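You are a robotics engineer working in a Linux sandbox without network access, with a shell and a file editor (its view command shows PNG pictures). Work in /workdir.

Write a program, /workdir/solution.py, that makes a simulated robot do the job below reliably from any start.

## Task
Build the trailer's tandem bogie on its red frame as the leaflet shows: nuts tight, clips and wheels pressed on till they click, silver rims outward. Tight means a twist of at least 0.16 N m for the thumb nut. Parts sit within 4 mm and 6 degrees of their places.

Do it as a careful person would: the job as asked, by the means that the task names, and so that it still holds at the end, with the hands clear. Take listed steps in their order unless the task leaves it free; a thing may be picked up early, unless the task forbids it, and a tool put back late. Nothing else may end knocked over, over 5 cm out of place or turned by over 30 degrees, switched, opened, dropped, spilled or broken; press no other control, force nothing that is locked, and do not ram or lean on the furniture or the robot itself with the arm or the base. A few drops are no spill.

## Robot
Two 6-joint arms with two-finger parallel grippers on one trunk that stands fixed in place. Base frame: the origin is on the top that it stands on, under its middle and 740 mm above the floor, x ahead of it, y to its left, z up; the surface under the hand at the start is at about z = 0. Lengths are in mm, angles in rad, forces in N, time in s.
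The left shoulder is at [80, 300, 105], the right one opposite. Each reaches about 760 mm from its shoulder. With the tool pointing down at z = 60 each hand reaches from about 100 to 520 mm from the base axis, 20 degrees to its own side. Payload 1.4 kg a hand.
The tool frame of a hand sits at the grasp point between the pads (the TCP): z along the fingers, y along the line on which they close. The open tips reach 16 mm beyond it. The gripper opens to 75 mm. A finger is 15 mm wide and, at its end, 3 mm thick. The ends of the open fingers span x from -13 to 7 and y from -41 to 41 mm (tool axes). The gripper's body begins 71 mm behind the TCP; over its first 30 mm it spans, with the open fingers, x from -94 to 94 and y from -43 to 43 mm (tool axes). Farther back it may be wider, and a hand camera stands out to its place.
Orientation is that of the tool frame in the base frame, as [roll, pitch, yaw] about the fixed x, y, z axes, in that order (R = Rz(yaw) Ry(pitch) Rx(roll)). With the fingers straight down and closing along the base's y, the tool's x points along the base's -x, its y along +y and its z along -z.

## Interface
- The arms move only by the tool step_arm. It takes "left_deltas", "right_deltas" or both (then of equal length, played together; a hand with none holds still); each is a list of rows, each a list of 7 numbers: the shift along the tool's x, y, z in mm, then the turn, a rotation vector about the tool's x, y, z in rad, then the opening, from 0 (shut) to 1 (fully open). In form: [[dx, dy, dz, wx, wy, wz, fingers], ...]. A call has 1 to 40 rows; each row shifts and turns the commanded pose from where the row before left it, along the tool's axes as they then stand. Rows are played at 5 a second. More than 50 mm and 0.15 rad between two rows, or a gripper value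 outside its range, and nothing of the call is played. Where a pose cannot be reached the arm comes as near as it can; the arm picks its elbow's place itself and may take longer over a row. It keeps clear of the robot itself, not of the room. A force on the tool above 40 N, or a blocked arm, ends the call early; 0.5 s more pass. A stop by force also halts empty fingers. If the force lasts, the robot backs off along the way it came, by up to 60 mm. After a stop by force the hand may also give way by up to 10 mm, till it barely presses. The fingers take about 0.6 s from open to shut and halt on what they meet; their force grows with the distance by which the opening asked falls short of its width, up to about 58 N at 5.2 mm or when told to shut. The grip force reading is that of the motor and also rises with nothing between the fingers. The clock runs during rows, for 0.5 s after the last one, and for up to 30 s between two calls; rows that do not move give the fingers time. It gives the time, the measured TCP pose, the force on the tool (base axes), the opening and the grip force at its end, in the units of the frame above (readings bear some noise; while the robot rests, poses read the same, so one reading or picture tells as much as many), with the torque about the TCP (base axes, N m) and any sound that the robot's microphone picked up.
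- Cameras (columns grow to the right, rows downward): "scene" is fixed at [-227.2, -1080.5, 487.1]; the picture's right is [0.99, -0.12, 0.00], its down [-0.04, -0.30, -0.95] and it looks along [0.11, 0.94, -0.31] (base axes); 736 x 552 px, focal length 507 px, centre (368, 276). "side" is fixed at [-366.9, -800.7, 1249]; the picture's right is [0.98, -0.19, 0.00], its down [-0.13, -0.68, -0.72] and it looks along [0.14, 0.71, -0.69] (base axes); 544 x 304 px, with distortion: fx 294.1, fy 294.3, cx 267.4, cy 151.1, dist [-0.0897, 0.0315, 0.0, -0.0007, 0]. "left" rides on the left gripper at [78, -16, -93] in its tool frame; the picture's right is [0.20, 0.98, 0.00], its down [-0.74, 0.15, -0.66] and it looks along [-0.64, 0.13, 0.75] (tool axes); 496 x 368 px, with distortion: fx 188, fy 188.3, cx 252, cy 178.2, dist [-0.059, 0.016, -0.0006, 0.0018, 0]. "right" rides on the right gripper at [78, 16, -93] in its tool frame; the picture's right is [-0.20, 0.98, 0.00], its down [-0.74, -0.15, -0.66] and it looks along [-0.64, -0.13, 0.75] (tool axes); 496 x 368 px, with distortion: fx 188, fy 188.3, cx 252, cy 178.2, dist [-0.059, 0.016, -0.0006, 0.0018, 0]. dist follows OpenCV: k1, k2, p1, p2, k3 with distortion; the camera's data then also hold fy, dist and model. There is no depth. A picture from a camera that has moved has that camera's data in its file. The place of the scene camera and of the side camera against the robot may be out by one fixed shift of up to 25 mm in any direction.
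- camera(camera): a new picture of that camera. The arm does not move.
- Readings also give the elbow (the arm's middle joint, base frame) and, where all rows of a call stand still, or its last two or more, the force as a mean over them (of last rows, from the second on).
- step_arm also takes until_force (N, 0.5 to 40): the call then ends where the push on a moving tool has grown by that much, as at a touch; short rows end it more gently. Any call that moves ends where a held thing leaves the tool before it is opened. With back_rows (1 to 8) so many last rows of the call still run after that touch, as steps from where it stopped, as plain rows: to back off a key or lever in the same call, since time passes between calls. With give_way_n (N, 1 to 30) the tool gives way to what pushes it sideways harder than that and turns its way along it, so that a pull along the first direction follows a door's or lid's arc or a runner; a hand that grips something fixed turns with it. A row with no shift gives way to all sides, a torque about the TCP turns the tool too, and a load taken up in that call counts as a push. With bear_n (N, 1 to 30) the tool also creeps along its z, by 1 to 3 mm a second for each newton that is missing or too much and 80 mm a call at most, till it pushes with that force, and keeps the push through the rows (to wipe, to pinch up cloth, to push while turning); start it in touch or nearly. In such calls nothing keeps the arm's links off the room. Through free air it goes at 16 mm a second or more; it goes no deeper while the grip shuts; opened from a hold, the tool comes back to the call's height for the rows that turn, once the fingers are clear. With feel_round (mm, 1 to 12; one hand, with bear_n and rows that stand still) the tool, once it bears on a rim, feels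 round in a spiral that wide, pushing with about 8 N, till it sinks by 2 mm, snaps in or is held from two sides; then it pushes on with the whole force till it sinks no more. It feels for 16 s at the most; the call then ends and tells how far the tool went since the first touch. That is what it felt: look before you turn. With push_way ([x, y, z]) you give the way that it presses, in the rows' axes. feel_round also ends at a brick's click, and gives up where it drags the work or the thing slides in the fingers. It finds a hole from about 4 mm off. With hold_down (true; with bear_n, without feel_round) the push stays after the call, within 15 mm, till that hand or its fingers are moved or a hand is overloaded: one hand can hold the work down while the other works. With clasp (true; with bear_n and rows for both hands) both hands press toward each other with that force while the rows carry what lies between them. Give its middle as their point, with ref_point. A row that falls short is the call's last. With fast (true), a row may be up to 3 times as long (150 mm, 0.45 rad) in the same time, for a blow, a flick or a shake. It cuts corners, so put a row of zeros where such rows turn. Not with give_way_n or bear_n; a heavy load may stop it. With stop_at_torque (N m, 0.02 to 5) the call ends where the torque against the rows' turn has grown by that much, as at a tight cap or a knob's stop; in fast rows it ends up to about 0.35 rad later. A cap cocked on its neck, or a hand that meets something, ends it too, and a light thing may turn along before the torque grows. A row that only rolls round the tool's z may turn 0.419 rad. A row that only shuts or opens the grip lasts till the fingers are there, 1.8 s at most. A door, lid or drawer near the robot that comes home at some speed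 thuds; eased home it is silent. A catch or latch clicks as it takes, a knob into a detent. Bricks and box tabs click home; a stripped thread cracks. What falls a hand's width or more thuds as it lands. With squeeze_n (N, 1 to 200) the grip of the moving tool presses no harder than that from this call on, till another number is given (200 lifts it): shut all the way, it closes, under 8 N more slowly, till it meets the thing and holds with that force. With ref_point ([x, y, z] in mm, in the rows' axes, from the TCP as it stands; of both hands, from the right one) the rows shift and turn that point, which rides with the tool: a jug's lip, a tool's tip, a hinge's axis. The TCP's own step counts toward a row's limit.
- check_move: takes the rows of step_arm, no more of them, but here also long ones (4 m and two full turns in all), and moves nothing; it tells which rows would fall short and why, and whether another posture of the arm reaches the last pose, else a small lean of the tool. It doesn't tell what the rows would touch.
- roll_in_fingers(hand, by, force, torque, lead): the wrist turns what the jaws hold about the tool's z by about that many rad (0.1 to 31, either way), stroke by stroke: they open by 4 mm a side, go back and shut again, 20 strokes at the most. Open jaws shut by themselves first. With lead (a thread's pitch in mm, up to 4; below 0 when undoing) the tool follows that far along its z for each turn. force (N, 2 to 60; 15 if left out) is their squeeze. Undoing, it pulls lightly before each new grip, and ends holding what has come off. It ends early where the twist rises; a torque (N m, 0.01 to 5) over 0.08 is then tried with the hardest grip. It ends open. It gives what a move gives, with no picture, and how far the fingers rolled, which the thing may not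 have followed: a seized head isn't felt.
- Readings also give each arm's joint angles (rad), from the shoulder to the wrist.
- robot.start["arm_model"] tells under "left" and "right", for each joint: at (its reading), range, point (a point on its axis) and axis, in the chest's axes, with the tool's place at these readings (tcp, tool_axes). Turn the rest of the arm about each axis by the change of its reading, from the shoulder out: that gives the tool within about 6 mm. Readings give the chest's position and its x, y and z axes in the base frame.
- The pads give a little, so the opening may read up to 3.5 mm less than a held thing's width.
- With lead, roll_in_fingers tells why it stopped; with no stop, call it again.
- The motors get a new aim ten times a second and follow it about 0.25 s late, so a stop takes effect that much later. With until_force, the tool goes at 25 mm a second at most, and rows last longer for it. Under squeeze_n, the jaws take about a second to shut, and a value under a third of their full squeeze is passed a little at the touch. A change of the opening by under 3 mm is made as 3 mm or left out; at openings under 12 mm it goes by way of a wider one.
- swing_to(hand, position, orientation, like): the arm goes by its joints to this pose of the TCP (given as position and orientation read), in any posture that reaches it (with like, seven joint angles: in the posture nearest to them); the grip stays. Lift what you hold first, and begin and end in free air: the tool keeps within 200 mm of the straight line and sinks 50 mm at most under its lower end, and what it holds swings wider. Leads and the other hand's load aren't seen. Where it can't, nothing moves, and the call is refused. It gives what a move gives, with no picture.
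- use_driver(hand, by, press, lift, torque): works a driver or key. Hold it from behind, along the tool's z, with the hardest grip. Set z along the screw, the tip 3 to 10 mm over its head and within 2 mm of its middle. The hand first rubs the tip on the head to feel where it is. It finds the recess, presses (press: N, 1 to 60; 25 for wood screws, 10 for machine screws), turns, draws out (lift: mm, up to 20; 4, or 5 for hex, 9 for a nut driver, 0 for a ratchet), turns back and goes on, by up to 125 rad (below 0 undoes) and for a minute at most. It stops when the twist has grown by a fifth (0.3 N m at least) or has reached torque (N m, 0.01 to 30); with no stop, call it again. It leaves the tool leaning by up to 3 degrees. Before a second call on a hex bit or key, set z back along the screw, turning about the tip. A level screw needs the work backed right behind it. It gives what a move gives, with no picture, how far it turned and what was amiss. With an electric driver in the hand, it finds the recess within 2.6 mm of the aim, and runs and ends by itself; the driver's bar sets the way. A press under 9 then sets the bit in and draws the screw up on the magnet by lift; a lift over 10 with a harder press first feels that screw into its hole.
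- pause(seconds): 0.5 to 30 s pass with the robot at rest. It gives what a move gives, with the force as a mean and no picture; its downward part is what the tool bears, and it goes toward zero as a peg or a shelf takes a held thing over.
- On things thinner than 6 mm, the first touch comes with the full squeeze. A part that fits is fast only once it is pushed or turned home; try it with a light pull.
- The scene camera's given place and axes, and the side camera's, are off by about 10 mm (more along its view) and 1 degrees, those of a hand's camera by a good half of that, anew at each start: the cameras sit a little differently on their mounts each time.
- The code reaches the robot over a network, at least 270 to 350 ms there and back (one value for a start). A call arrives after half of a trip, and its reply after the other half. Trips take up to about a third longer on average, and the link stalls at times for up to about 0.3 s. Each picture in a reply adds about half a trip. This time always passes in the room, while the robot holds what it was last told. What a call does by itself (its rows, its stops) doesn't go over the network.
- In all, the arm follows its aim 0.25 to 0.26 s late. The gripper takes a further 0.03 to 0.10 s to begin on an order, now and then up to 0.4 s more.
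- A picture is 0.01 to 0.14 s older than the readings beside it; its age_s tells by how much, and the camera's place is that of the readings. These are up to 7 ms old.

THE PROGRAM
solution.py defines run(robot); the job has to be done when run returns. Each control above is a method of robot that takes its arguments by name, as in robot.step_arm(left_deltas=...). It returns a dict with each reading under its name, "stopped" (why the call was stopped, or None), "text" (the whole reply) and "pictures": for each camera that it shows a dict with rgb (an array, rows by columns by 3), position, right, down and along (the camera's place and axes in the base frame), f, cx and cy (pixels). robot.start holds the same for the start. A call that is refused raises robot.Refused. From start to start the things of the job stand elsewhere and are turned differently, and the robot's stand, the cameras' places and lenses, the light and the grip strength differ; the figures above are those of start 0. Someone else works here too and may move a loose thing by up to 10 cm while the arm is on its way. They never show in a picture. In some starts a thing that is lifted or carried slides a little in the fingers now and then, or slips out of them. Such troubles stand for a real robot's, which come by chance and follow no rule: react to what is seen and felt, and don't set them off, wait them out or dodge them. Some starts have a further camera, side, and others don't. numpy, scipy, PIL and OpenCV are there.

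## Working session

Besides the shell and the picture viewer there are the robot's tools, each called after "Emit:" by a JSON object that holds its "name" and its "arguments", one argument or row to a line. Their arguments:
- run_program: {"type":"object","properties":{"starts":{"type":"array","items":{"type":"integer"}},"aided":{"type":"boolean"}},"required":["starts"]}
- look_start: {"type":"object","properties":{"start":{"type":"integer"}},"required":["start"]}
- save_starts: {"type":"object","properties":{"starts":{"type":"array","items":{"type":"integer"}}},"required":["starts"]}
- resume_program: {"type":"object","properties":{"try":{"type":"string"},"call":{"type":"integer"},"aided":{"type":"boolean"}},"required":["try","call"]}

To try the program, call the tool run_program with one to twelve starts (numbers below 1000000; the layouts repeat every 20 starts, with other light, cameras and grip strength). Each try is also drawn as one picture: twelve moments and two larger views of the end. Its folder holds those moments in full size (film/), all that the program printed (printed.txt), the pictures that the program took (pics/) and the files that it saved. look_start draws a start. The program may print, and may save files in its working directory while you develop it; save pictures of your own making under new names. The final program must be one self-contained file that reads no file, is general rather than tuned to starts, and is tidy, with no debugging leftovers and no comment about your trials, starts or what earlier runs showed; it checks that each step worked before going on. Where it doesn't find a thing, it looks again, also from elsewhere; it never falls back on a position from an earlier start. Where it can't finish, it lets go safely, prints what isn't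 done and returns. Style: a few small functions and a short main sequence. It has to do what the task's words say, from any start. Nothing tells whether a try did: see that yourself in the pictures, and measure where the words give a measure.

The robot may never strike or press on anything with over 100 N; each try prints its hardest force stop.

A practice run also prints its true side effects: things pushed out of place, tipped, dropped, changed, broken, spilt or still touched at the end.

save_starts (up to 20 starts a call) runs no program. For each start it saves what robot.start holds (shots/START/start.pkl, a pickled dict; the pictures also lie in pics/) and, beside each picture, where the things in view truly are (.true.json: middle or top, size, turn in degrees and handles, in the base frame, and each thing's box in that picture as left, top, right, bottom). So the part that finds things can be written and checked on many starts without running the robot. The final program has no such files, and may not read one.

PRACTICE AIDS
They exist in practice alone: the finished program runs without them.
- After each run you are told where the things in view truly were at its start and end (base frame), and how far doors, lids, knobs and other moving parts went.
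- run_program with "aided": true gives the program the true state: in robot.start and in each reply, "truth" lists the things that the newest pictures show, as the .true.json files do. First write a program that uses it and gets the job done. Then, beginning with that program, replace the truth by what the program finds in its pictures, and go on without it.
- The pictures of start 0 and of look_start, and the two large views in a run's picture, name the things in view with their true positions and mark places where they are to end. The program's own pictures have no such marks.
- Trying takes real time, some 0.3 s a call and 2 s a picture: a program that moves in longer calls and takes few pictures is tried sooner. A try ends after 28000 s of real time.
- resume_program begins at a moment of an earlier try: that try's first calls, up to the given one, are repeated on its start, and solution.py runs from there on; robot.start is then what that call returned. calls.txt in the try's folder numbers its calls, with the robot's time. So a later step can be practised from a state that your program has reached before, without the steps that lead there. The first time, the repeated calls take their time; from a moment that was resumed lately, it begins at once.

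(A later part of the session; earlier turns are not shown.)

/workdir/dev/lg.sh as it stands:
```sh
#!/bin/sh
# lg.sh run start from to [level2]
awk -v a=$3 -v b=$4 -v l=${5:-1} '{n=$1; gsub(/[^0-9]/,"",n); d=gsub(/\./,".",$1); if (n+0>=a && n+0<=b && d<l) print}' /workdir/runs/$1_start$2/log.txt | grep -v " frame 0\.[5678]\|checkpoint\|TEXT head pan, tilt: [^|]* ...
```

```bash
cd /workdir/src; cat b_shapes.py e_finding.py
```

```text
# ---------------------------------------------------------------- shapes

RED, DARK, GREY, LIGHT, BRASS, ORANGE, ANY, GROOVE = range(8)


def box(*values):
    """Every combination of the values, one to a row: from three pairs, the corners of a box."""
    return np.array(list(itertools.product(*values)), float)


def lathe(*rings, sides=32):
    """The corners of a round body about z, from its (radius, z) rings."""
    a = np.arange(sides) * 2 * np.pi / sides
    return np.concatenate([np.c_[r * np.cos(a), r * np.sin(a), 0 * a + z] for r, z in rings])


class Shape:
    """A body of convex (corners, paint) solids, with points along its edges and on its faces."""

    def __init__(self, *solids):
        self.members = [(self, np.eye(4))]
        self.hulls = [ConvexHull(corners) for corners, _ in solids]
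        self.paints = np.array([paint for _, paint in solids])
        planes = [np.unique(hull.equations.round(5), axis=0) for hull in self.hulls]
        self.planes = np.array([np.resize(p, (max(map(len, planes)), 4)) for p in planes], np.float32)
        self.corners = np.concatenate([hull.points for hull in self.hulls])
        self.radius = length(self.corners).max()
        self.grain = np.sqrt(sum(hull.area for hull in self.hulls) / 500)
        self.edges = self.edge_points(np.clip(self.radius / 25, 1.5, 3))

    def outside(self, points, owner):
        """Which points of the owners' surfaces are neither buried in another solid nor a mere seam."""
        gap = (self.planes[..., :3] @ points.T.astype(np.float32) + self.planes[..., 3:]).max(1)
        gap[owner, np.arange(len(owner))] = 1
        return (gap > np.where(self.paints[:, None] == self.paints[owner], .02, -.02)).all(0)

    def edge_points(self, step):
        """Rows of: point, direction times length, the normals of the two faces, paint."""
        rows = []
        for k, hull in enumerate(self.hulls):
            for f, j in np.argwhere(hull.neighbors > np.arange(len(hull.neighbors))[:, None]):
                first, second = hull.equations[[f, hull.neighbors[f, j]], :3]
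                if first @ second < .9999:
                    a, b = hull.points[np.delete(hull.simplices[f], j)]
                    n = max(1, round(length(b - a) / step))
                    rows += [[*(a + (b - a) * (i + .5) / n), *(b - a) / n, *first, *second, k] for i in range(n)]
        rows = np.array(rows)
        rows = rows[self.outside(rows[:, :3], rows[:, 12].astype(int))]
        rows[:, 12] = self.paints[rows[:, 12].astype(int)]
        return rows

    @cache
    def skin(self, count=9000):
        """Points spread over the faces, and their paints."""
        triangles = np.concatenate([hull.points[hull.simplices] for hull in self.hulls])
        owner = np.repeat(np.arange(len(self.hulls)), [len(hull.simplices) for hull in self.hulls])
        area = np.cumsum(length(np.cross(triangles[:, 1] - triangles[:, 0], triangles[:, 2] - triangles[:, 0])))
        k = np.arange(count) + .5
        which = np.searchsorted(area, k / count * area[-1])
        a, b = np.sqrt(k * .7548777 % 1), k * .5698403 % 1
        points = (np.c_[1 - a, a * (1 - b), a * b][..., None] * triangles[which]).sum(1)
        keep = self.outside(points, owner[which])
        return points[keep], self.paints[owner[which][keep]]

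    def depth(self, points):
        """How deep points lie within the body; negative outside."""
        gaps = self.planes[..., :3] @ points.reshape(-1, 3).T.astype(np.float32) + self.planes[..., 3:]
        return -gaps.max(1).min(0).reshape(points.shape[:-1])

    def hides(self, eye, points, slack=.15):
        """Which points the body hides from the eye."""
        hidden = to_segment(np.zeros(3), eye, points) < self.radius + 3
        points = points[hidden]
        gap = self.planes[..., :3] @ points.T.astype(np.float32) + self.planes[..., 3:] + np.float32(slack)
        slope = self.planes[..., :3] @ (eye - points).T.astype(np.float32)
        entering = slope < -1e-4
        t = -gap / np.where(entering, slope, np.maximum(slope, 1e-4))
        hidden[hidden] = (np.where(entering, t, 0).max(1).clip(0) < np.where(entering, 1, t).min(1)).any(0)
        return hidden


class Assembly:
    """Shapes at fixed poses to one another, to be fitted as one."""

    def __init__(self, members):
        self.members = members
        self.edges = np.concatenate([shape.edges for shape, _ in members])
        poses = np.concatenate([np.broadcast_to(T, (len(shape.edges), 4, 4)) for shape, T in members])
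        self.edges[:, :12] = (self.edges[:, :12].reshape(-1, 4, 3) @ poses[:, :3, :3].swapaxes(1, 2)).reshape(-1, 12)
        self.edges[:, :3] += place(poses)

    def hides(self, eye, points, slack):
        return np.any([shape.hides(apply(inv(T), [eye])[0], apply(inv(T), points), slack) for shape, T in self.members], 0)


def frame_shape():
    solids = [(box((-55, 55), (-125, 125), (0, 8)), GREY)]
    solids += [(box((-34, 34), (y - 5.9, y + 5.9), (8, 23.5)), RED) for y in (-105.5, 0, 105.5)]
    for x in (-34, 34):
        solids += [(box((x - 4.9, x + 4.9), (-115, 115), (8, 25.8)), RED),
                   (np.r_[box((x - 10, x + 10), (-34, 34), [25.8]), box((x - 10, x + 10), (-20, 20), [40])], RED),
                   (lathe((3, 40), (3, 69.2), sides=16) + x * X, ANY)]
        solids += [(box((x + 8 * s, x + 10 * s), (-20, 20), (40, 46.2)), RED) for s in (-1, 1)]
    return Shape(*solids)


def spring_shape():
    leaves = (27.5, -11, -7), (37, -7, -4), (48, -4, -1), (64, -1, 1)
    solids = [(box((-7, 7), (-y, y), z), DARK) for y, *z in leaves] + [(lathe((3.6, .9), (3.6, 1.05), sides=16), DARK)]
    for s in (-1, 1):
        solids.append((box((-7.3, 7.3), (24 * s, 27.5 * s), (-11, 1.3)), LIGHT))
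        solids += [(np.r_[box((-7, 7), (5.75 * e, 8.25 * e), (1, 9)), box((-7, 7), (7.2 * e, 8.25 * e), [11.4])]
                    + 52.4 * s * Y, LIGHT) for e in (-1, 1)]
    return Shape(*solids)


def ring_shape(radius, half, hole, side, face):
    solids = [(lathe((radius, .05 - half), (radius, half - .05)), side)]
    for s in (-1, 1):
        solids += [(lathe((radius, s * (half - .1)), (radius, s * half)), face),
                   (lathe((hole, s * (half - .1)), (hole, s * (half + .3)), sides=16), DARK)]
    return Shape(*solids)


def axle_shape():
    solids = [(box((-4.8, 4.8), (-4.8, 4.8), (-43, 43)), DARK)]
    for s in (-1, 1):
        solids += [(lathe((7, 43 * s), (16, 46 * s), (16, 59 * s)), LIGHT),
                   (lathe((3, 59 * s), (3, 86 * s), sides=12), GREY)]
    return Shape(*solids)


def clip_shape():
    legs = [(box((-7, 7), (9 * s, 12 * s), (-7.5, 4.5)), ORANGE) for s in (-1, 1)]
    return Shape((box((-7, 7), (-12, 12), (4.5, 7.5)), ORANGE), *legs)


def wheel_shape(*offsets):
    solids = [(lathe((32, -13), (40.6, -12.3), (43, -10), (43, 10), (40.6, 12.3), (32, 13), sides=40), DARK)]
    for s in (-1, 1):
        solids += [(lathe((21, 12 * s), (21, 13.3 * s)), ANY), (lathe((4, 12 * s), (4, 13.6 * s), sides=16), DARK)]
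    shape = Shape(*[(corners + z * Z, paint) for z in offsets for corners, paint in solids])
    grooves = lathe(*[(43, z + 5.1 * k) for z in offsets for k in (-1.5, -.5, .5, 1.5)], sides=135)
    out = grooves * [1, 1, 0] / 43
    shape.edges = np.r_[shape.edges, np.c_[grooves, 2 * np.cross(Z, out), out, out, np.full(len(out), GROOVE)]]
    return shape


FINGER_RINGS = (16, 7, -4.4, 0, 2.8), (-11, 7.1, -28.5, .8, 7.5), (-56, 7, -68, 3.75, 26.5)
FINGER = np.array([box(x, (inner, outer), [z]) for z, *x, inner, outer in FINGER_RINGS])
BODY_POINTS = np.concatenate([box(np.linspace(-94, 94, 9), np.linspace(-43, 43, 5), [-71]),
                              box([-102], (-20, 0, 20), [-58]),
                              box((-94, 100), (-40, -20, 0, 20, 40), [-115]),
                              lathe((40, -166), (40, -240), sides=8) - 44 * X])
PAD, TIP = np.array([1, 0, 12]), np.array([7, 0, 16])
WIDEST = 75


def finger_ring(z):
    """Points round a finger at some height. Its back counts as one straight slope."""
    inner, outer = (np.interp(-z, -FINGER[:, 0, 2], FINGER[:, k, 1]) for k in (0, 1))
    back = -4.4 - 1.17 * (16 - z)
    side = np.linspace(7, back, 5 if z > 15 else 3 if z > -15 else 5)
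    return np.r_[box(side, [outer], [z]), box((7, back), [inner], [z]), [[back, (inner + outer) / 2, z]]]


FINGER_POINTS = np.concatenate([box((-1.5, 1.3, 4.2), [0], [16]), *map(finger_ring, np.r_[16:-15:-4.5, -18:-57:-7.5])])


def finger_points(opening):
    """Points on both fingers in the tool frame, for each opening."""
    one = FINGER_POINTS + np.multiply.outer(opening, Y / 2)[..., None, :]
    return np.concatenate([one, one * [1, -1, 1]], -2)


@cache
def hand_shape(opening):
    """The fingers in the tool frame, with the edges that stand free of the gripper's body."""
    shape = Shape(*[((np.concatenate(FINGER[k:k + 2]) + opening / 2 * Y) * [1, s, 1], DARK) for k in (0, 1) for s in (-1, 1)])
    shape.edges = shape.edges[shape.edges[:, 2] > -42]
    return shape


class Kind:
    """One sort of part, about its own middle.

    A grip is (point between the pads, closing axis, width); the hand may come from any side of that axis,
    and the first grip is the one to mount it with. A part comes to its seat from "entry" mm away. "play" is how
    far the hand may stay above its planned height in picking, and how far the part may stop short of its seat."""

    def __init__(self, name, shape, paint, grips, seats, rests, flips, turns, entry, play):
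        self.name, self.shape, self.paint, self.entry, self.play = name, shape, paint, entry, play
        self.seats, self.rests, self.round = np.array(seats), np.array(rests), turns > 2
        self.symmetries = np.concatenate([turn(Z, np.arange(turns) * 2 * np.pi / turns) @ F for F in (SAME, *flips)])
        self.across = grips[0][1]
        self.widths = np.array([width for *_, width in grips for _ in (1, -1)], float)
        around = turn(Y, np.arange(APPROACHES) * 2 * np.pi / APPROACHES) @ shift(-PAD)
        self.grips = np.array([shift(point) @ ONTO[np.argmax(axis)] @ side @ around
                               for point, axis, _ in grips for side in (SAME, turn(Z, np.pi))])
        fingers = apply(self.grips, finger_points(self.widths + 2)[:, None])
        self.usable = (shape.depth(fingers) < 0).all(-1)


SAME, FLIP, ON_X, ON_Y = np.eye(4), turn(X, np.pi), turn(Y, -np.pi / 2), turn(X, np.pi / 2)
ONTO = turn(Z, np.pi / 2), SAME, ON_Y
APPROACHES = 36
RAILS, AXLES, AXLE_HEIGHT = (-34, 34), (-52.4, 52.4), 57

FRAME = frame_shape()
SPRING = Kind("leaf spring", spring_shape(), DARK,
              [((0, 0, -3), X, 14), ((0, 0, -5), Z, 12)] + [((0, y, 9.2), Y, 16.5) for y in AXLES],
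              [shift([x, 0, 51]) for x in RAILS], (SAME, ON_X, FLIP), [], 2, 38, (3, 9.5))
WASHER = Kind("washer", ring_shape(9, 4, 3.5, ANY, LIGHT), LIGHT, [((0, 0, 0), Y, 18)],
              [shift([x, 0, 56]) for x in RAILS], (SAME, ON_Y), [FLIP], 24, 27, (4, 6))
NUT = Kind("thumb nut", ring_shape(12.5, 5.4, 3.3, BRASS, BRASS), BRASS, [((0, 0, 0), Y, 25)],
           [shift([x, 0, 65.5]) for x in RAILS], (SAME, ON_Y), [FLIP], 24, 18, (4, 6.8))
AXLE = Kind("axle", axle_shape(), DARK, [((0, 0, 0), X, 10)],
            [shift([0, y, AXLE_HEIGHT]) @ turn(Z, np.pi / 2) @ ON_Y for y in AXLES], [ON_Y], [FLIP], 4, 21, (4, 4))
CLIP = Kind("clip", clip_shape(), ORANGE, [((0, 0, 1), Y, 24), ((0, 0, 1), X, 14)],
            [shift([x, y, 60]) for x in RAILS for y in AXLES], (SAME, ON_X, ON_Y, FLIP), [], 2, 19, (4, 6))
WHEEL = Kind("wheel", wheel_shape(0), DARK, [((0, 25, 0), Z, 26)],
             [shift([72 * s, y, AXLE_HEIGHT]) @ turn(Z, s * np.pi / 2) @ ON_Y for s in (-1, 1) for y in AXLES],
             (ON_Y, SAME), [], 18, 40, (4, 8))
SPRING.usable[4:] &= SPRING.grips[4:, :, 2, 2] < .3
WHEEL.usable &= WHEEL.grips[..., 1, 2] < -.8
KINDS = SPRING, WASHER, NUT, AXLE, CLIP, WHEEL
CRADLE, CRADLED, CRADLE_FLOOR = Shape((box((-22, 22), (-40, 40), (0, 22)), ANY)), (-28.7, 28.7), 7
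PAIR = copy(WHEEL)
PAIR.shape, PAIR.rests = wheel_shape(*CRADLED), WHEEL.rests[:1]
# ---------------------------------------------------------------- finding the parts

class Part:
    def __init__(self, kind, pose, quality=1):
        self.kind, self.pose, self.quality = kind, pose, quality
        self.seat = self.bound = None
        self.seen_by, self.silver, self.tries, self.fast, self.checked = [], 0, 0, False, False


def bottom(shape, T):
    return apply(T, shape.corners)[..., 2].min(-1)


def upright(kind, T):
    """For a round part that doesn't lie flat, the same pose with its y axis as steep as it gets."""
    return T @ turn(Z, np.arctan2(-T[2, 0], T[2, 1])) if kind.round and abs(T[2, 2]) < .9 else T


def levelled(kind, T):
    """The nearest pose in which the part stands square on the table."""
    T = upright(kind, T)
    k = abs(T[2, :3]).argmax()
    axis = np.cross(T[:3, k] * np.sign(T[2, k]), Z)
    T = nudge(T, np.r_[0, 0, 0, unit(axis) * np.arcsin(length(axis))])
    return shift(-bottom(kind.shape, T) * Z) @ T


def views_of(point, views, screens, most):
    """The nearest views that show a point."""
    seeing = [view for view in views if view.clear.ravel()[view.cells(apply(inv(view.pose), [point]))[0]]
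              and not any(shape.hides(place(inv(T) @ view.pose), apply(inv(T), [point]))[0] for shape, T in screens)]
    far = np.array([length(place(view.pose) - point) for view in seeing])
    return [seeing[k] for k in np.argsort(far)[:most] if far[k] < 2 * far.min()]


def likely_place(T):
    """Less than 1 at the table's borders, where other dark things abound."""
    return 1 - .3 * ramp(max(-440 - T[1, 3], T[1, 3] - 560, 120 - T[0, 3]), 0, 50)


def fit_pose(kind, T, views, screens, leaning):
    """Fits a loose part's pose from near T, square on its support or free to lean."""
    level = levelled(kind, T)
    T = upright(kind, T) if leaning else shift(place(T) - place(level)) @ level
    doubt = doubts((9, 9, 2), (6, 6, 20) if leaning else (.01, .01, 20))
    T, share, _ = refine([(kind.shape, view) for view in views], T, doubt, level, (4, 3, 2, 2), screens)
    colour = max(likeness(kind.shape, T[None], views)[0] / len(views), 0)
    T = upright(kind, T)
    usual = (.94 if leaning else 1) * (1 if kind.round or T[2, 2] > .7 else .92)
    return Part(kind, T, share ** .6 * colour ** .4 * usual * likely_place(T) * ramp(bottom(kind.shape, T), -12, -4))


def polish(part, views, screens):
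    """Fits a part again from poses round its own, lest the fit rest on wrong edges."""
    for size in (3, 1.5):
        starts = nudge(part.pose, RNG.standard_normal((8, 6)) * doubts((size, size, size / 2), (0, 0, size)))
        part = surest([part, *(fit_pose(part.kind, T, views, screens, False) for T in starts)])
    return part


def surest(parts):
    return max(parts, key=lambda part: part.quality)


def best_guess(kind, rests, point, spread, views, lean=0):
    """The pose near a point, resting in one of the given ways, in which the paints fit best; and how well."""
    count = 150 if kind.shape.radius < 20 and not lean else 600
    poses = turn(Y, RNG.uniform(-lean, lean, count)) @ np.array(rests)[RNG.integers(len(rests), size=count)]
    x, y = (point[:2] + RNG.uniform(-spread, spread, (count, 2))).T
    poses = lying(x, y, RNG.uniform(0, 2 * np.pi, count), RNG.choice([0, 0, 8], count) - bottom(kind.shape, poses)) @ poses
    T = poses[likeness(kind.shape, poses, views[:4]).argmax()]
    step = np.clip(spread / 3, 2, 8)
    T = climb(kind.shape, T, views, doubts((step, step, 3), (10 * lean, 10 * lean, 10)), 7, 64)
    return T, likeness(kind.shape, T[None], views)[0] / len(views)


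def examine(kind, point, views, screens, spread, guesses=()):
    """The best fit of a part that lies in any pose near a point."""
    guesses = [*guesses, *(best_guess(kind, [rest], point, spread, views)[0] for rest in kind.rests)]
    square = [fit_pose(kind, T, views, screens, False) for T in guesses]
    guesses = [part.pose for part in square] + [best_guess(kind, kind.rests, point, spread, views, 1)[0] for _ in range(2)]
    guesses = [climb(kind.shape, T, views, doubts(2 + kind.shape.radius / 25, (16, 16, 5)), 9, 96) for T in guesses]
    return surest(square + [fit_pose(kind, T, views, screens, True) for T in guesses])


SEARCHED = np.stack(np.meshgrid(np.arange(50., 700, 4), np.arange(-560., 640, 4), [0], indexing="ij"), -1)[:, :, 0]


def hot_spots(kind, views, others, most):
    """Where on the table, known parts aside, the views agree on a patch of the part's paint."""
    points = (SEARCHED + (place(levelled(kind, kind.rests[0])) + 3 * Z)).astype(np.float32)
    total, weight = 0, 1e-6
    for view in views:
        seen = apply(inv(view.pose).astype(np.float32), points)
        cells = view.cells(seen)
        w = view.clear.ravel()[cells] / (seen ** 2).sum(-1)
        total, weight = total + w * (view.maps[kind.paint].ravel()[cells] + 100.) / 200, weight + w
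    blur = np.ptp(kind.shape.corners, axis=0).min() / 12 + .5
    share = total / weight * (above(widened(stamp([(s, T) for s, T in others if s is not FRAME]), 4), SEARCHED) == 0)
    evidence = cv2.GaussianBlur(share, (0, 0), blur) - cv2.GaussianBlur(share, (0, 0), 4 * blur)
    reach = int(kind.shape.radius / 8) * 2 + 3
    peaks = (evidence == cv2.dilate(evidence, np.ones((reach, reach)))) & (evidence > .04)
    return points[peaks][np.argsort(-evidence[peaks])][:most].astype(float)


def find_parts(kind, views, others, most):
    """The parts of a kind that the views show, the surest first; others are the (shape, pose) of known things."""
    screens = [(shape, T) for shape, T in others if shape.radius > 40]
    rough = []
    for point in hot_spots(kind, views, others, 30):
        seeing = views_of(point, views, screens, 6)
        for _ in range(3 if len(seeing) > 1 else 0):
            T, fit = best_guess(kind, kind.rests, point, kind.shape.radius * .55, seeing)
            rough.append(Part(kind, T, fit * likely_place(T)))
    found = []
    for part in distinct(rough, others, .17)[:most + 7]:
        seeing = views_of(place(part.pose), views, screens, 8)
        found += [examine(kind, place(part.pose), seeing, screens, kind.shape.radius / 5)] if seeing else []
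    return distinct([part for part in found if bottom(kind.shape, part.pose) < 30], others, .33)[:most]


def distinct(parts, others, least):
    """Those parts of some quality that lie neither in a known thing nor in a surer part."""
    kept = []
    for part in sorted(parts, key=lambda part: -part.quality):
        shape, taken = part.kind.shape, others + [(other.kind.shape, other.pose) for other in kept]
        if part.quality > least and not any(overlap(shape, part.pose, *other) for other in taken):
            kept.append(part)
    return kept


def overlap(shape, T, other, pose):
    """Whether a good part of one body lies within another."""
    if length(place(T) - place(pose)) < min(shape.radius, other.radius) / 2:
        return True
    return (other.depth(apply(inv(pose) @ T, shape.skin(400)[0])) > -1.5).mean() > .2


HUB, TYRE = lathe((9, 13), (13, 13), (17, 13), sides=16), lathe((27, 13), (31, 13))


def shine(T, view, screens):
    """A picture's evidence that the hub on a wheel's +z side is the silver one, by how it stands out from the tyre."""
    facing, tones = unit(place(inv(T) @ view.pose))[2], []
    for points in apply(T, HUB), apply(T, TYRE):
        cells = view.cells(apply(inv(view.pose), points))
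        seen = view.clear.ravel()[cells] & (points[:, 2] > min(T[2, 3] - 24, 24))
        for shape, pose in screens:
            seen &= ~shape.hides(place(inv(pose) @ view.pose), apply(inv(pose), points), -3)
        if seen.sum() < 25:
            return 0
        tones.append(np.log(view.rgb.reshape(-1, 3)[cells[seen]].mean(1) + 6))
    contrast = np.percentile(tones[0], 80) - np.median(tones[1])
    return ramp(facing, .25, .55) * np.clip(contrast - min(.1 + 1.05 * facing, .8), -.4, .4)


def turn_silver_up(part, views, screens):
    """Turns a wheel's pose so that its z points out of the silver rim, by these views and, less so, by earlier ones."""
    evidence = sum(shine(part.pose, view, screens) - shine(part.pose @ FLIP, view, screens) for view in views)
    log("shine", round(evidence, 2), round(part.silver, 2), show(part.pose))  #D
    evidence += min(part.silver, 1) * .6
    part.pose, part.silver = part.pose if evidence >= 0 else part.pose @ FLIP, abs(evidence)
```

```bash
cd /workdir/src; cat c_vision.py g_motion.py
```

```text
# ---------------------------------------------------------------- pictures and shape fitting

def ramp(x, low, high):
    return np.clip((x - low) / (high - low), 0, 1)


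def sample(image, uv, kind=cv2.INTER_CUBIC):
    return cv2.remap(image, uv.astype(np.float32), None, kind)


class View:
    """An undistorted picture of a hand camera, with how much each pixel looks like each paint."""
    SIZE = 544, 408

    def __init__(self, arm, picture, q, opening):
        self.arm, self.q, self.opening = arm, q, round(opening, 1)
        self.f, self.centre = picture["f"], np.array(self.SIZE) / 2
        K = [[self.f, 0, picture["cx"] - .5], [0, picture.get("fy", self.f), picture["cy"] - .5], [0, 0, 1]]
        plain = [[self.f, 0, self.centre[0]], [0, self.f, self.centre[1]], [0, 0, 1]]
        uv = cv2.initUndistortRectifyMap(np.array(K), np.array(picture.get("dist", np.zeros(5)), float), None,
                                         np.array(plain), self.SIZE, cv2.CV_32FC2)[0]
        self.rgb = sample(np.ascontiguousarray(picture["rgb"]), uv)
        self.inside = ((uv > 2) & (uv < np.array(picture["rgb"].shape[1::-1]) - 3)).all(-1)
        self.inside[[0, -1]] = self.inside[:, [0, -1]] = False
        self.develop()

    def develop(self):
        """Takes over the arm's calibration."""
        self.pose = self.arm.tool(self.q) @ self.arm.mount
        bodies = [hull.points for hull in hand_shape(self.opening).hulls] + GRIPPER_BODY
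        self.clear = self.inside & ~self.cover([apply(inv(self.arm.mount), body) for body in bodies], 2)
        self.read_paints()

    def cover(self, bodies, grow):
        """The pixels behind convex bodies that are given in the camera's frame."""
        mask = np.zeros(self.SIZE[::-1], np.uint8)
        for corners in bodies:
            cv2.fillConvexPoly(mask, cv2.convexHull(self.pixels(corners).round().astype(np.int32)), 1)
        return cv2.dilate(mask, np.ones((2 * grow + 1,) * 2)) > 0

    def read_paints(self):
        """Maps from -100 (unlike a paint) to 100, and of how tan the wood is; 0 where the picture doesn't tell."""
        log = np.log(cv2.GaussianBlur(self.rgb, (0, 0), .7).astype(np.float32) + 6)
        tones = np.stack([log[..., 1], log[..., 0] - log[..., 1], log[..., 1] - log[..., 2]])
        wood = self.clear & (abs(tones[1] - .17) < .13) & (abs(tones[2] - .34) < .2)
        if wood.sum() > 5000:
            self.arm.wood.append(np.median(tones[:, wood], 1))
        usual = np.r_[self.arm.wood[-1][0], np.median(self.arm.wood, 0)[1:] - [.14, .25]].astype(np.float32)
        light, warm, yellow = tones - usual[:, None, None]
        tan, hue = (warm + yellow) / 2, warm / yellow.clip(.1)
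        grey = ramp(tan, .14, .06)
        hole = ramp(cv2.morphologyEx(light, cv2.MORPH_BLACKHAT, np.ones((13, 13))), .4, .8) * ramp(light, -.2, -.6)
        dark = np.max([grey * ramp(light, -.15, -.45), ramp(light, -1, -1.4) * ramp(tan, .35, .2), hole], 0)
        maps = np.stack([ramp(warm, .45, .75) * ramp(hue, 1.8, 2.8),
                         dark,
                         grey,
                         grey * ramp(light, -.6, -.3),
                         ramp(yellow, .5, .8) * ramp(hue, .52, .42),
                         ramp(warm, .35, .5) * ramp(yellow, .45, .65) * ramp(hue, .42, .52)])
        self.maps = (maps * 200 - 100).astype(np.int8) * self.clear
        self.tan = np.where(self.clear & (tan > .11) & (tan < .45) & (light > -1.1), tan * 500, 0).astype(np.uint8)

    def pixels(self, points):
        """Where points given in the camera's frame show."""
        return points[..., :2] * (self.f / np.maximum(points[..., 2:], 5)) + self.centre.astype(points.dtype)

    def cells(self, points):
        """The flat indices of those pixels; the picture's border for what is out of view."""
        u, v = np.moveaxis((self.pixels(points) + .5).astype(np.int32), -1, 0)
        return v.clip(0, self.SIZE[1] - 1) * self.SIZE[0] + u.clip(0, self.SIZE[0] - 1)


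GRIPPER_BODY = [box((-75, -12), (-46, 46), (-150, -54))]


def sphere_points(n):
    z = 1 - (2 * np.arange(n) + 1) / n
    a = np.arange(n) * np.pi * (3 - 5 ** .5)
    return np.c_[np.sqrt(1 - z * z) * np.cos(a), np.sqrt(1 - z * z) * np.sin(a), z]


SIGHTS = sphere_points(400)
INNER, OUTER = 130, 70


@cache
def templates(shape):
    """For each line of sight: points that show the shape's paints, then points just around it."""
    points, paints = shape.skin()
    cell = shape.grain / 2
    size = int(2 * shape.radius / cell) + 12
    out = []
    for sight in SIGHTS:
        across = unit(np.cross(sight, [.6, .8, 0]))
        axes = np.array([across, np.cross(sight, across), sight])
        order = np.argsort(points @ sight)
        ij = (points[order] @ axes[:2].T / cell + size / 2).astype(int)
        front = np.full((size, size), -1, np.float32)
        front[ij[:, 0], ij[:, 1]] = order
        body = cv2.morphologyEx((front >= 0).astype(np.uint8), cv2.MORPH_CLOSE, np.ones((2, 2))) | (front >= 0)
        front[paints[front.astype(int)] == ANY] = -1
        near = cv2.dilate(front, np.ones((7, 7)))
        inner, outer = front[front >= 0].astype(int), np.argwhere((near >= 0) & (body == 0))
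        inner = inner[np.argsort(paints[inner], kind="stable")]
        weight = np.cumsum(np.bincount(paints[inner])[paints[inner]] ** -.45)
        inner = inner[np.searchsorted(weight, (np.arange(INNER) + .5) / INNER * weight[-1])]
        outer = outer[np.linspace(0, len(outer) - 1, OUTER).astype(int)]
        beside = near[outer[:, 0], outer[:, 1]].astype(int)
        around = np.c_[(outer + .5 - size / 2) * cell, points[beside] @ sight] @ axes
        out.append(np.c_[np.r_[points[inner], around], paints[np.r_[inner, beside]]])
    out = np.array(out, np.float32)
    return out[..., :3].copy(), out[..., 3].astype(np.int32) * np.prod(View.SIZE, dtype=np.int32)


def likeness(shape, poses, views):
    """For each pose, the sum over the views of how well the paints fit: 1 for a perfect one."""
    weights = np.r_[np.full(INNER, .005 / INNER), np.full(OUTER, -.005 / OUTER)].astype(np.float32)
    total = 0
    for view, (member, offset) in itertools.product(views, shape.members):
        points, layers = templates(member)
        M = (inv(view.pose) @ poses @ offset).astype(np.float32)
        sight = (place(inv(M)) @ SIGHTS.T).argmax(-1)
        total = total + view.maps.ravel()[layers[sight] + view.cells(apply(M, points[sight]))] @ weights * member.grain
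    return total / sum(member.grain for member, _ in shape.members)


def climb(shape, T, views, spread, rounds=7, count=120):
    """The pose near T with the best likeness, by a cloud of poses that draws together."""
    mean, root = np.zeros(6), np.diag(spread)
    for _ in range(rounds):
        x = mean + RNG.standard_normal((count, len(root))) @ root
        best = x[np.argsort(-likeness(shape, nudge(T, x), views))[:count // 8]]
        root = np.linalg.qr(np.r_[(best - best.mean(0)) * np.sqrt(.75 / len(best)), root * .5], "r")
        mean = best.mean(0)
    return nudge(T, mean)


def outline(shape, T, view, screens):
    """The shape's visible edge points: place in the camera's frame, pixel, outward normal, weight."""
    M = inv(view.pose) @ T
    eye, e = place(inv(M)), shape.edges
    sight = unit(eye - e[:, :3])
    first, second = (e[:, 6:9] * sight).sum(1), (e[:, 9:12] * sight).sum(1)
    rim = first * second < 0
    crease = ((e[:, 6:9] * e[:, 9:12]).sum(1) < .6) & (np.minimum(first, second) > .1)
    groove = (e[:, 12] == GROOVE) & (first > .3) & (length(eye - e[:, :3]) < 150)
    keep = (rim | crease | groove) & view.clear.ravel()[view.cells(apply(M, e[:, :3]))]
    for other, pose in [(shape, T), *screens]:
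        A = inv(pose)
        keep[keep] = ~other.hides(place(A @ view.pose), apply(A @ T, e[keep, :3]), .15 if pose is T else -.5)
    e = e[keep]
    points = apply(M, e[:, :3])
    uv = view.pixels(points)
    along, out = (view.pixels(points + d @ M[:3, :3].T * .01) - uv for d in (e[:, 3:6], e[:, 6:9] + e[:, 9:12]))
    normal = unit(along[:, ::-1] * [-1, 1])
    normal *= np.where((normal * out).sum(1) < 0, -1, 1)[:, None]
    return points, uv, normal, np.minimum(length(along) * 100, 3), e[:, 12].astype(int), rim[keep]


def edge_offsets(view, uv, normal, paint, rim, reach):
    """How far along its normal the likeliest edge in the picture lies from each point, and how clear it is."""
    s = np.arange(-reach - 1.5, reach + 1.6, .5)
    at = uv[:, None] + s[:, None] * normal[:, None]
    side = (normal[:, ::-1] * [-.7, .7])[:, None]
    image = view.rgb.astype(np.float32)
    colour = sample(image, at) + sample(image, at + side) + sample(image, at - side)
    slope = length(colour[:, 3:] - colour[:, :-3]) / 4.5
    dip = gaussian_filter1d(colour[:, 1:-2] + colour[:, 2:-1], 1.6, axis=1, order=2).sum(-1).clip(0)
    slope = np.where((paint == GROOVE)[:, None], dip / 2, slope)
    s = (s[4:-1] + s[1:-4]) / 2
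    before, here, after = slope[:, :-2], slope[:, 1:-1], slope[:, 2:]
    merit = np.sqrt(here) * (here > before) * (here >= after) * np.exp(-(s / reach) ** 2)
    u, v = np.moveaxis((at + .5).astype(int), -1, 0)
    fits = view.maps[paint.clip(0, ANY - 1)[:, None], v.clip(0, view.SIZE[1] - 1), u.clip(0, view.SIZE[0] - 1)]
    within, beyond = fits[:, :-5] / 200 + .5, fits[:, 5:] / 200 + .5
    merit *= np.where((paint >= ANY)[:, None], 1, (.3 + within) * np.where(rim[:, None], 1.4 - beyond, 1))
    pick = np.arange(len(uv)), merit.argmax(1)
    a, b, c = before[pick], here[pick], after[pick]
    return s[pick[1]] + .25 * (a - c) / np.minimum(a - 2 * b + c, -1e-6), ramp(b, 2, 10) * (merit[pick] > 0)


def edge_terms(shape, T, view, reach, screens=()):
    """The normal equations for a nudge of T towards the picture's edges; edge length found, and expected."""
    points, uv, normal, weight, paint, rim = outline(shape, T, view, screens)
    if len(uv) < 6:
        return np.zeros((6, 6)), np.zeros(6), 0, 0
    offset, clearness = edge_offsets(view, uv, normal, paint, rim, reach)
    pull = np.c_[normal, -(normal * points[:, :2]).sum(1) / points[:, 2]] * view.f / points[:, 2:] @ view.pose[:3, :3].T
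    J = np.c_[pull, np.cross(apply(view.pose, points) - place(T), pull)]
    w = weight * clearness / (1 + (4 * offset / reach) ** 2) ** 2
    return J.T @ (J * w[:, None]), J.T @ (w * offset), weight @ (clearness * np.exp(-(offset / 1.2) ** 2)), weight.sum()


def refine(sightings, T, doubt, expected=None, reaches=(5, 4, 3, 2, 2), screens=()):
    """Fits a pose to the edges in (shape, view) pairs, loosely held at the expected pose by its six doubts.

    Returns the pose, the share of the edges that was found, and what the pictures alone tell of the pose."""
    expected = T if expected is None else expected
    for reach in reaches:
        H, g, found, total = map(sum, zip(*[edge_terms(shape, T, view, reach, screens) for shape, view in sightings]))
        back = difference(expected, T)
        hold = 1 / (np.square(doubt) + back ** 2 / 4)
        T = nudge(T, np.linalg.solve(H + np.diag(hold), g + hold * back))
    return T, found / max(total, 10), H


def best_fit(sightings, starts, doubt, expected, screens=(), toll=.02):
    """The best fit from several starts, and its share; straying from the expected pose costs a toll."""
    fits = [refine(sightings, T, doubt, expected, (4, 3, 2, 2, 2), screens)[:2] for T in starts]
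    return max(fits, key=lambda fit: fit[1] - toll * length(difference(fit[0], expected) / doubts(1, 5)))
# ---------------------------------------------------------------- moving

class Trouble(Exception):
    """A step didn't work."""


STIFFNESS = np.array([80, 80, 80, 10, 10, 10]) * 1000
PLAY = np.array([.25, .72, .6, .5, .47, .36]) * DEG
PARKED = np.array([[60, -300, 0], [40, -230, 360]])
POLE = (0 * Z, np.array([-84, 0, 400]), 43), (0 * Z, 42 * Z, 78)
HAND_CORNERS = np.array([(x, y * s, z) for x, y, z in ((-77, 44, -68), (-2, 51, -76), (0, 43, 0), (-44, 0, -172))
                         for s in (-1, 1)])
RISES = np.array([0, 2, 6, 12, 20, 30, 45, 60, 80, 100, 125])


def subdivided(path):
    """The joint angles along a path, near enough to one another for a row each."""
    out = [path[:1]]
    for a, b in zip(path, path[1:]):
        poses = forward(np.linspace(a, b, 9))
        steps = 8 * untwist(inv(poses[:-1]) @ poses[1:])
        rows = max(length(steps[:, :3]).max() / 35, length(steps[:, 3:]).max() / .14, abs(b - a).max() / .14)
        out.append(np.linspace(a, b, int(rows) + 2)[1:])
    return np.concatenate(out)


class Arm(Mechanism):
    """One arm of the robot. Friction leaves each joint behind its aim, so the aim leads by the joint's play."""

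    def __init__(self, robot, side):
        super().__init__(side)
        self.robot, self.fingers, self.sounds = robot, WIDEST, ""
        self.part = self.held = self.taken = self.grasp = None
        self.note(robot.start)
        self.aim = self.read

    @property
    def pose(self):
        return self.tool(self.q)

    def note(self, reply):
        self.read, self.q = self.read_joints(reply)
        self.opening, self.force, self.torque = (reply[f"{self.side}_{key}"] for key in ("opening", "force", "wrist_torque"))
        self.sounds += str(reply.get("heard", ""))

    def command(self, aims, **options):
        """Takes the motors' aim through these joint angles."""
        aims = np.clip(aims, LOWER + .015, UPPER - .015)
        poses = forward(subdivided(np.array([self.aim, *aims])))
        rows = np.c_[untwist(inv(poses[:-1]) @ poses[1:]), np.full(len(poses) - 1, self.fingers / WIDEST)]
        for k in range(0, len(rows), 40):
            try:
                reply = self.robot.step_arm(**{self.side + "_deltas": rows[k:k + 40].tolist()}, **options)
            except self.robot.Refused as refusal:
                raise Trouble(refusal)
            self.note(reply)
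            if reply["stopped"] or "out of reach" in reply["text"] or "now the measured" in reply["text"]:
                self.aim_here(reply)
                raise Trouble(reply["stopped"] or "the arm fell short")
        self.aim = aims[-1]

    def aim_here(self, reply):
        """After a stop the motors' aim isn't known, so it is set to where the arm stands."""
        self.aim = self.read
        position, orientation, like = (reply[f"{self.side}_{key}"] for key in ("position", "orientation", "joint angles"))
        with suppress(self.robot.Refused):
            self.note(self.robot.swing_to(hand=self.side, position=position, orientation=orientation, like=like))
        log("resync", difference(forward(self.read), forward(self.aim))[:3], leeway(self.read) / DEG)  #D

    def follow(self, path, **options):
        """Takes the joints through these angles."""
        lead, aims = self.aim - self.read, []
        for before, q in zip([self.q, *path], path):
            way = np.sign(q - before)
            sag = lead - lead.clip(-1.3 * PLAY, 1.3 * PLAY)
            moving = sag + way * np.maximum(way * (lead - sag), .75 * PLAY)
            lead = np.where(abs(q - before) > .07 * DEG, moving, sag + .7 * (lead - sag))
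            aims.append(q + self.read - self.q + lead)
        self.command(aims, **options)

    def relax(self):
        """Stops pressing."""
        self.command(np.linspace(self.aim, self.read, 4)[1:])

    def grip(self, opening, squeeze=200):
        self.fingers = min(opening, WIDEST)
        self.command([self.aim], squeeze_n=squeeze)

    def look(self):
        reply = self.robot.camera(camera=self.side)
        self.sounds += str(reply.get("heard", ""))
        keep_picture(self, reply)  #D
        return View(self, reply["pictures"][self.side], self.q, self.opening)

    def solved(self, T):
        q = self.joints(T)
        if (leeway(q) < 0).any():
            raise Trouble("a pose is out of reach")
        return q

    def settle(self, T, within=.8, tries=6):
        """Corrects till the pads are where a tool pose puts them."""
        for _ in range(tries):
            miss = difference(self.pose @ shift(PAD), T @ shift(PAD))
            if length(miss[:3]) < within and length(miss[3:]) < within * DEG:
                break
            self.follow([self.solved(T)])
        log("settle", _, miss[:3], miss[3:] / DEG, level=2)  #D

    def creep(self, T, way, step):
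        """Goes straight along a direction to a tool pose, by small steps till it stalls; returns what is left."""
        left, limit = [np.inf] * 3 + [(place(T) - place(self.pose)) @ way], min(way @ self.force, 0) - 17
        while left[-1] > .7 and left[-1] < left[-4] - 1 and way @ self.force > limit:
            self.follow([self.solved(shift(-way * max(left[-1] - step, 0)) @ T)])
            left.append((place(T) - place(self.pose)) @ way)
            log("creep", round(left[-1], 1), difference(self.pose, T)[:3] + way * left[-1], self.force, level=3)  #D
        return left[-1]

    def press(self, force, point):
        """Pushes with a point of the tool by a force that grows, stays a while and goes again."""
        rates = place((self.tool(self.q + np.eye(6) * 1e-4) - self.pose) @ shift(point)) * 1e4
        self.command(self.read + np.outer([.2, .4, .55, .7, .8, .9, 1, 1, 1, 1, .7, .4, .15, 0], rates @ force / STIFFNESS))

    def folding(self, q):
        """The cost of the hand's coming near its own arm, the parked one or the camera's pole, or over its shoulder."""
        poses = [self.base @ T for T in chain(q + self.errors[:6])]
        points = apply(poses[-1], np.r_[HAND_CORNERS, [place(self.mount) - 21 * Z]])
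        shoulder, elbow = place(poses[1])[..., None, :], place(poses[2])[..., None, :]
        rods = [(shoulder, elbow, 66), (shoulder * [1, 1, 0], shoulder - 35 * Z, 87), (*PARKED * [1, self.sign, 1], 90), *POLE]
        gap = np.min([to_segment(points, a, b) - radius for a, b, radius in rods], 0).min(-1)
        tucked = ramp(q[..., 2], 120 * DEG, 126 * DEG) * ramp(q[..., 3], 72 * DEG, 79 * DEG)
        outward = place(inv(poses[0]) @ poses[4])[..., 0]
        return ((12 - gap).clip(0) / 4) ** 2 + 8 * tucked + (130 - outward).clip(0)

    def strain(self, tools, rise=30):
        """What it costs to take these tool poses and to rise from them; infinite out of reach."""
        q = self.joints(tools)
        margin = np.minimum(leeway(q), leeway(self.joints(shift(rise * Z) @ tools)))
        cost = 4 * ramp(margin, 18 * DEG, 3 * DEG) ** 2 + 6 * (1 + tools[..., 2, 2]) + self.folding(q)
        return np.where(margin > 3 * DEG, cost + 4 * ramp(-self.sign * tools[..., 1, 3], 60, 260), np.inf)

    def extent(self):
        """Points on the hand and on what it holds, in the tool frame."""
        load = [apply(self.held, self.part.kind.shape.skin(150)[0])] if self.part else []
        return np.concatenate([finger_points(max(self.opening, self.fingers))[::2], BODY_POINTS, *load]).astype(np.float32)

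    def riser(self, room, T):
        """The joint angles straight up from a tool pose, till the hand is clear or the arm reaches no higher."""
        needed = 20 - above(room.wide, apply(T, self.extent())).min()
        q = self.joints(shift(RISES[:np.searchsorted(RISES, needed) + 1, None] * Z) @ T)
        return q[np.cumprod(leeway(q) > 2 * DEG) > 0]

    def route(self, room, end):
        """A way by the joints, bent upward as far as the room asks."""
        bends = -abs(RNG.standard_normal((48, 2, 6))) * [0, 1, 1, 1, 0, 0] * np.linspace(0, .5, 48)[:, None, None]
        corners = np.linspace(self.q, end, 7)[[0, 1, 5, 6]] + np.pad(bends, ((0, 0), (1, 1), (0, 0)))
        corners[:, 1:3] = corners[:, 1:3].clip(LOWER + .06, UPPER - .06)
        q = np.concatenate([np.linspace(corners[:, k], corners[:, k + 1], n, axis=1) for k, n in enumerate((9, 26, 9))], 1)
        lack = (20 - above(room.wide, apply(self.tool(q).astype(np.float32), self.extent())).min(-1)).clip(0)
        trouble = lack + self.folding(q)
        cost = trouble.mean(1) + trouble.max(1) / 4 + abs(np.diff(corners, axis=1)).sum((1, 2)) / 2
        log("route", cost.argmin(), lack[cost.argmin()].max().round(), level=2 if lack[cost.argmin()].max() < 15 else 1)  #D
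        return corners[cost.argmin(), 1:]

    def rise(self, room):
        path = self.riser(room, self.pose)[1:]
        if len(path):
            self.follow(path)

    def travel(self, room, T, opening=None):
        """Goes straight up, over everything, and straight down to a tool pose."""
        self.solved(T)
        self.rise(room)
        self.fingers = self.fingers if opening is None else min(opening, WIDEST)
        down = np.r_[[self.joints(T)], self.riser(room, T)[1:]][::-1]
        self.follow([*self.route(room, down[0]), down[0], *down])
```

```bash
cd /workdir/dev; W=170 ./lg.sh 041 22 170 400 | head -90
```

```text
[171] led in leaf spring 0 0 30.4 [-1.1 -0.4 25.5] [-0.9, -2.0, 10.0] (164.5,-111.2,62.4 yaw -74 z [-0.03, 0.16, -0.99])
[182] led in leaf spring 0 2.2 30.5 [-0.4 0. 25.7] [-0.4, 2.0, 12.2] (164.5,-111.2,62.4 yaw -74 z [-0.03, 0.16, -0.99])
[197] led in leaf spring 0 -2.2 7.7 [-0.5 -0.6 2.9] [-0.6, -2.9, 10.2] (164.5,-111.2,62.4 yaw -74 z [-0.03, 0.16, -0.99])
[201] SEATED leaf spring 0 (0.44, [-0.0, 0.0, -0.0]) (0.36, [-0.0, -1.0, 6.0])
[201] choose washer [[3.4, 2.9], [3.4, 2.9]] stops 0 [0. 0.] 0 1
[203] route 34 20.0
[207] inspect washer left (360.4,184.2,7.2 yaw 171 z [0.14, 0.9, -0.42]) 0.63 [-2.8 -0.3 5.4]
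[207] choose washer [[5.4, 5.6], [3.1, 2.6]] stops 0 [0. 0.] 1 1
[211] inspect washer left (319.4,320.4,5.5 yaw 31 z [0.52, -0.85, 0.0]) 0.54 [-2. -0.6 4.7]
[211] choose washer [[5.4, 5.6], [13.6, 7.7]] stops 0 [0. 0.] 0 0
[213] hover washer 0.16 [0.4 0.1 -0. ] [0.1 -0. 0.1] (359.5,178.4,17.6 yaw 81 z [0.06, 0.42, -0.91])
[213] TROUBLE the washer has moved
[215] choose washer [[6.1, 6.2], [13.6, 7.7]] stops 0 [0. 0.] 0 0
[215] route 35 138.0
[220] inspect washer right (361.7,181.1,6.2 yaw 109 z [0.0, 0.0, 1.0]) 0.77 [1.3 -3.2 -1. ]
[220] choose washer [[2.9, 2.3], [13.9, 8.0]] stops 0 [0. 0.] 0 0
[222] route 29 28.0
[226] inspect washer left (359.3,185.1,0.1 yaw 178 z [-0.0, -0.0, 1.0]) 0.69 [-2.4 4. -6.1]
[226] choose washer [[3.1, 2.6], [13.6, 7.7]] stops 0 [0. 0.] 0 0
[228] hover washer 0.69 [0.4 -0.3 -0.1] [-0.1 0. 0. ] (359.8,186.0,13.8 yaw 58 z [-0.09, -0.15, -0.98])
[235] gripped 2.0 17.0 [-0.2 0. 2. ]
[240] load 0.86 [0.3 0.2 0.2] [-0. -5.1 0. ] 16.5
[252] led in washer 0 0 0.5 [-0. 0.4 0.5] [0.8, -4.6, 3.1] (164.4,-110.4,73.7 yaw 106 z [0.03, -0.1, -0.99])
[256] SEATED washer 0 (0.67, [0.0, 1.0, 1.0]) (0.45, [0.0, 1.0, 6.0])
[256] choose washer [[16.3]] stops 0 [0.] 0 1
[258] hover washer 0.5 [-0.3 -0.2 -0. ] [0. 0. -0.3] (315.9,326.3,15.4 yaw -59 z [0.26, -0.43, -0.87])
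[263] gripped -0.5 15.8 [0.1 0. -0.5]
[268] load 0.66 [0.1 -0. 1.7] [-0. -4.4 0. ] 15.8
[285] led in washer 1 0 4.6 [1. -1.4 4.6] [-1.2, 4.3, 2.9] (229.2,-82.5,65.8 yaw 92 z [0.02, -0.83, -0.56])
[289] SEATED washer 1 (0.23, [0.0, -1.0, -0.0]) (0.43, [0.0, -1.0, 6.0])
[291] SEATED washer 1 (0.11, [0.0, -0.0, 0.0]) (0.0, [0.0, -0.0, 7.0])
[293] SEATED washer 1 (0.2, [-0.0, -0.0, -0.0]) (0.34, [0.0, -0.0, 6.0])
[293] TROUBLE the washer isn't on its seat
[294] choose washer [[0.7]] stops 0 [0.] 0 1
[294] route 34 48.0
[299] inspect washer right (232.1,-90.2,50.8 yaw 128 z [0.51, 0.4, 0.76]) 0.41 [2.4 1.9 -5.7]
[299] TROUBLE the washer isn't where it was
[308] searched washer [('(591.4,-297.8,9.3 yaw 158 z [0.36, 0.91, -0.21])', np.float64(0.46))]
[308] choose washer [[60.0]] stops 190 [0.] 0 1
[308] slanted 10.4 Grip(width=np.float64(23.0), mounts=False, slant=np.float64(0.7853981633974483))
[312] inspect washer right (603.1,-289.8,26.3 yaw -69 z [-0.93, -0.36, -0.0]) 0.17 [11.7 8. 17.1]
[312] TROUBLE the washer isn't where it was
[322] searched washer [('(360.4,-217.5,4.4 yaw -113 z [-0.43, 0.18, 0.89])', np.float64(0.52))]
[322] choose washer [[4.9]] stops 0 [0.] 0 1
[327] inspect washer right (360.4,-217.7,4.0 yaw -113 z [0.0, -0.0, 1.0]) 0.0 [0. -0.3 -0.4]
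[327] TROUBLE the washer isn't where it was
[338] searched washer [('(503.7,-150.5,8.9 yaw 92 z [0.45, 0.01, 0.89])', np.float64(0.51))]
[338] choose washer [[31.6]] stops 190 [0.] 0 1
[343] inspect washer right (500.7,-151.2,9.9 yaw 91 z [0.97, 0.01, 0.22]) 0.37 [-3. -0.7 1. ]
[343] TROUBLE the washer isn't where it was
[354] searched washer [('(503.1,-134.6,13.5 yaw -87 z [-1.0, -0.05, 0.0])', np.float64(0.36))]
[354] choose washer [[26.3]] stops 190 [0.] 0 1
[360] inspect washer right (500.3,-148.1,10.5 yaw -86 z [-0.83, -0.05, -0.55]) 0.5 [-2.8 -13.5 -3. ]
[360] choose washer [[60.0]] stops 190 [0.] 0 1
[360] slanted 16.7 Grip(width=np.float64(23.0), mounts=False, slant=np.float64(0.2617993877991494))
[365] hover washer 0.28 [0. -0.2 -0.2] [-0. -0.2 0.4] (494.5,-148.5,21.1 yaw -176 z [0.55, 0.04, -0.83])
[365] TROUBLE the washer has moved
[367] choose washer [[60.0]] stops 190 [0.] 0 1
[367] slanted 24.1 Grip(width=np.float64(23.0), mounts=False, slant=np.float64(-0.7853981633974483))
[372] inspect washer right (504.3,-139.8,8.0 yaw 99 z [0.68, 0.11, 0.73]) 0.33 [4. 8.4 -2.5]
[372] TROUBLE the washer isn't where it was
[383] searched washer [('(503.0,-134.9,14.6 yaw -89 z [-1.0, -0.01, 0.05])', np.float64(0.35))]
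[383] choose washer [[28.7]] stops 190 [0.] 0 1
[389] inspect washer right (504.9,-141.2,5.6 yaw 91 z [0.65, 0.01, 0.76]) 0.35 [1.9 -6.2 -9. ]
[389] TROUBLE the washer isn't where it was
[400] searched washer []
[400] TROUBLE no washer is to be seen
```

```bash
cd /workdir/dev; cat tr.py | head -30; python tr.py 041_start22 170 400 washer | head -40
```

```text
from runlab import *
run=sys.argv[1]; P=pics(run); last=None
for c in P:
    if int(sys.argv[2])<=c<=int(sys.argv[3]):
        d=pickle.load(open(P[c],'rb'))
        out=sorted((t['centre'],t['yaw'],t['tilt']) for t in d['truth'] or [] if sys.argv[4] in t['name'])
        if out!=last: print(c,d['side'],'held' if d['held'] else '',round(d['opening']),out)
        last=out
201 right  28 [([358.0, 182.0, 4.0], -116.0, 0)]
205 left  74 [([318.0, 317.0, 4.0], 103.0, 0), ([358.0, 182.0, 4.0], -116.0, 0)]
207 left  74 [([358.0, 182.0, 4.0], -116.0, 0)]
209 left  74 [([318.0, 317.0, 4.0], 103.0, 0), ([358.0, 182.0, 4.0], -116.0, 0)]
240 left held 16 [([163.0, -112.0, 81.0], -67.0, 0), ([318.0, 317.0, 4.0], 103.0, 0)]
256 left  32 [([162.0, -111.0, 56.0], -67.0, 0), ([318.0, 317.0, 4.0], 103.0, 0)]
268 left held 16 [([162.0, -111.0, 56.0], -67.0, 0), ([229.0, -100.0, 81.0], -175.0, 89)]
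289 left  32 [([162.0, -111.0, 56.0], -67.0, 0), ([229.0, -100.0, 60.0], -179.0, 90)]
```

```bash
cd /workdir/dev; cat runlab.py | head -70; python runlab.py 041_start22 205:z 207:z 209:z 211:z 213:z 258:z 268:z 289:z
```

```text
from lab import *
import os,re
def pics(run):
    fs=sorted(glob.glob(f'/workdir/runs/{run}/v*.pkl'),key=lambda f:int(re.findall(r'v(\d+)\.pkl',f)[0]))
    return {int(re.findall(r'v(\d+)\.pkl',f)[0]):f for f in fs}
def rawpic(f):
    d=pickle.load(open(f,'rb')); d['pic']['rgb']=cv2.imdecode(d['pic']['rgb'],1); return d
def view(run,call):
    d=rawpic(pics(run)[call]); a=Mechanism(d['side']); a.adjust(d['errors']); a.mount=d['mount']; a.wood=list(d['wood'])
    v=View(a,d['pic'],d['q'],d['opening']); v.d=d; K={k.name:k for k in KINDS}
    v.things=[] if d['state'] is None else [(FRAME,d['state'][0])]+[(K[n].shape,T) for n,T,_ in d['state'][1]]
    v.load=[(K[d['held'][0]].shape,a.tool(v.q)@d['held'][1])] if d['held'] else []
    return v
def rsurvey(run):
    D=[rawpic(f) for f in list(pics(run).values())[:2*len(SURVEY)]]; arms={s:Mechanism(s) for s in('left','right')}; A=list(arms.values())
    V=[View(arms[d['side']],d['pic'],d['q'],d['opening']) for d in D]; f=f'/workdir/runs/{run}/cal.pkl'
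    if not os.path.exists(f):
        F=calibrate(A,V); pickle.dump(([(a.errors,a.mount) for a in A],F),open(f,'wb'))
    cal,F=pickle.load(open(f,'rb'))
    for a,(e,m) in zip(A,cal): a.adjust(e); a.mount=m
    for v in V: v.develop()
    truth=[]
    for d in D:
        for t in d['truth'] or []:
            if not any(t['name']==u['name'] and length(np.array(t['centre'])-u['centre'])<3 for u in truth): truth.append(t)
    return A,V,F,truth
if __name__=='__main__':
    run=[r for r in sorted(os.listdir('/workdir/runs')) if r.startswith(sys.argv[1])][0]; ims=[]; P=pics(run)
    for a in sys.argv[2:]:
        c=min(P,key=lambda k:abs(k-int(a.split(':')[0]))); v=view(run,c)
        im=draw(v,[] if ':n' in a else v.things+v.load,sc=2 if ':z' in a else 1,roi=(272,204,272,190) if ':z' in a else None,gam=.7)
        cv2.putText(im,str(c),(5,15),0,.5,(0,255,255)); ims.append(im)
    sheet(ims,2 if len(ims)<5 else 3)
```

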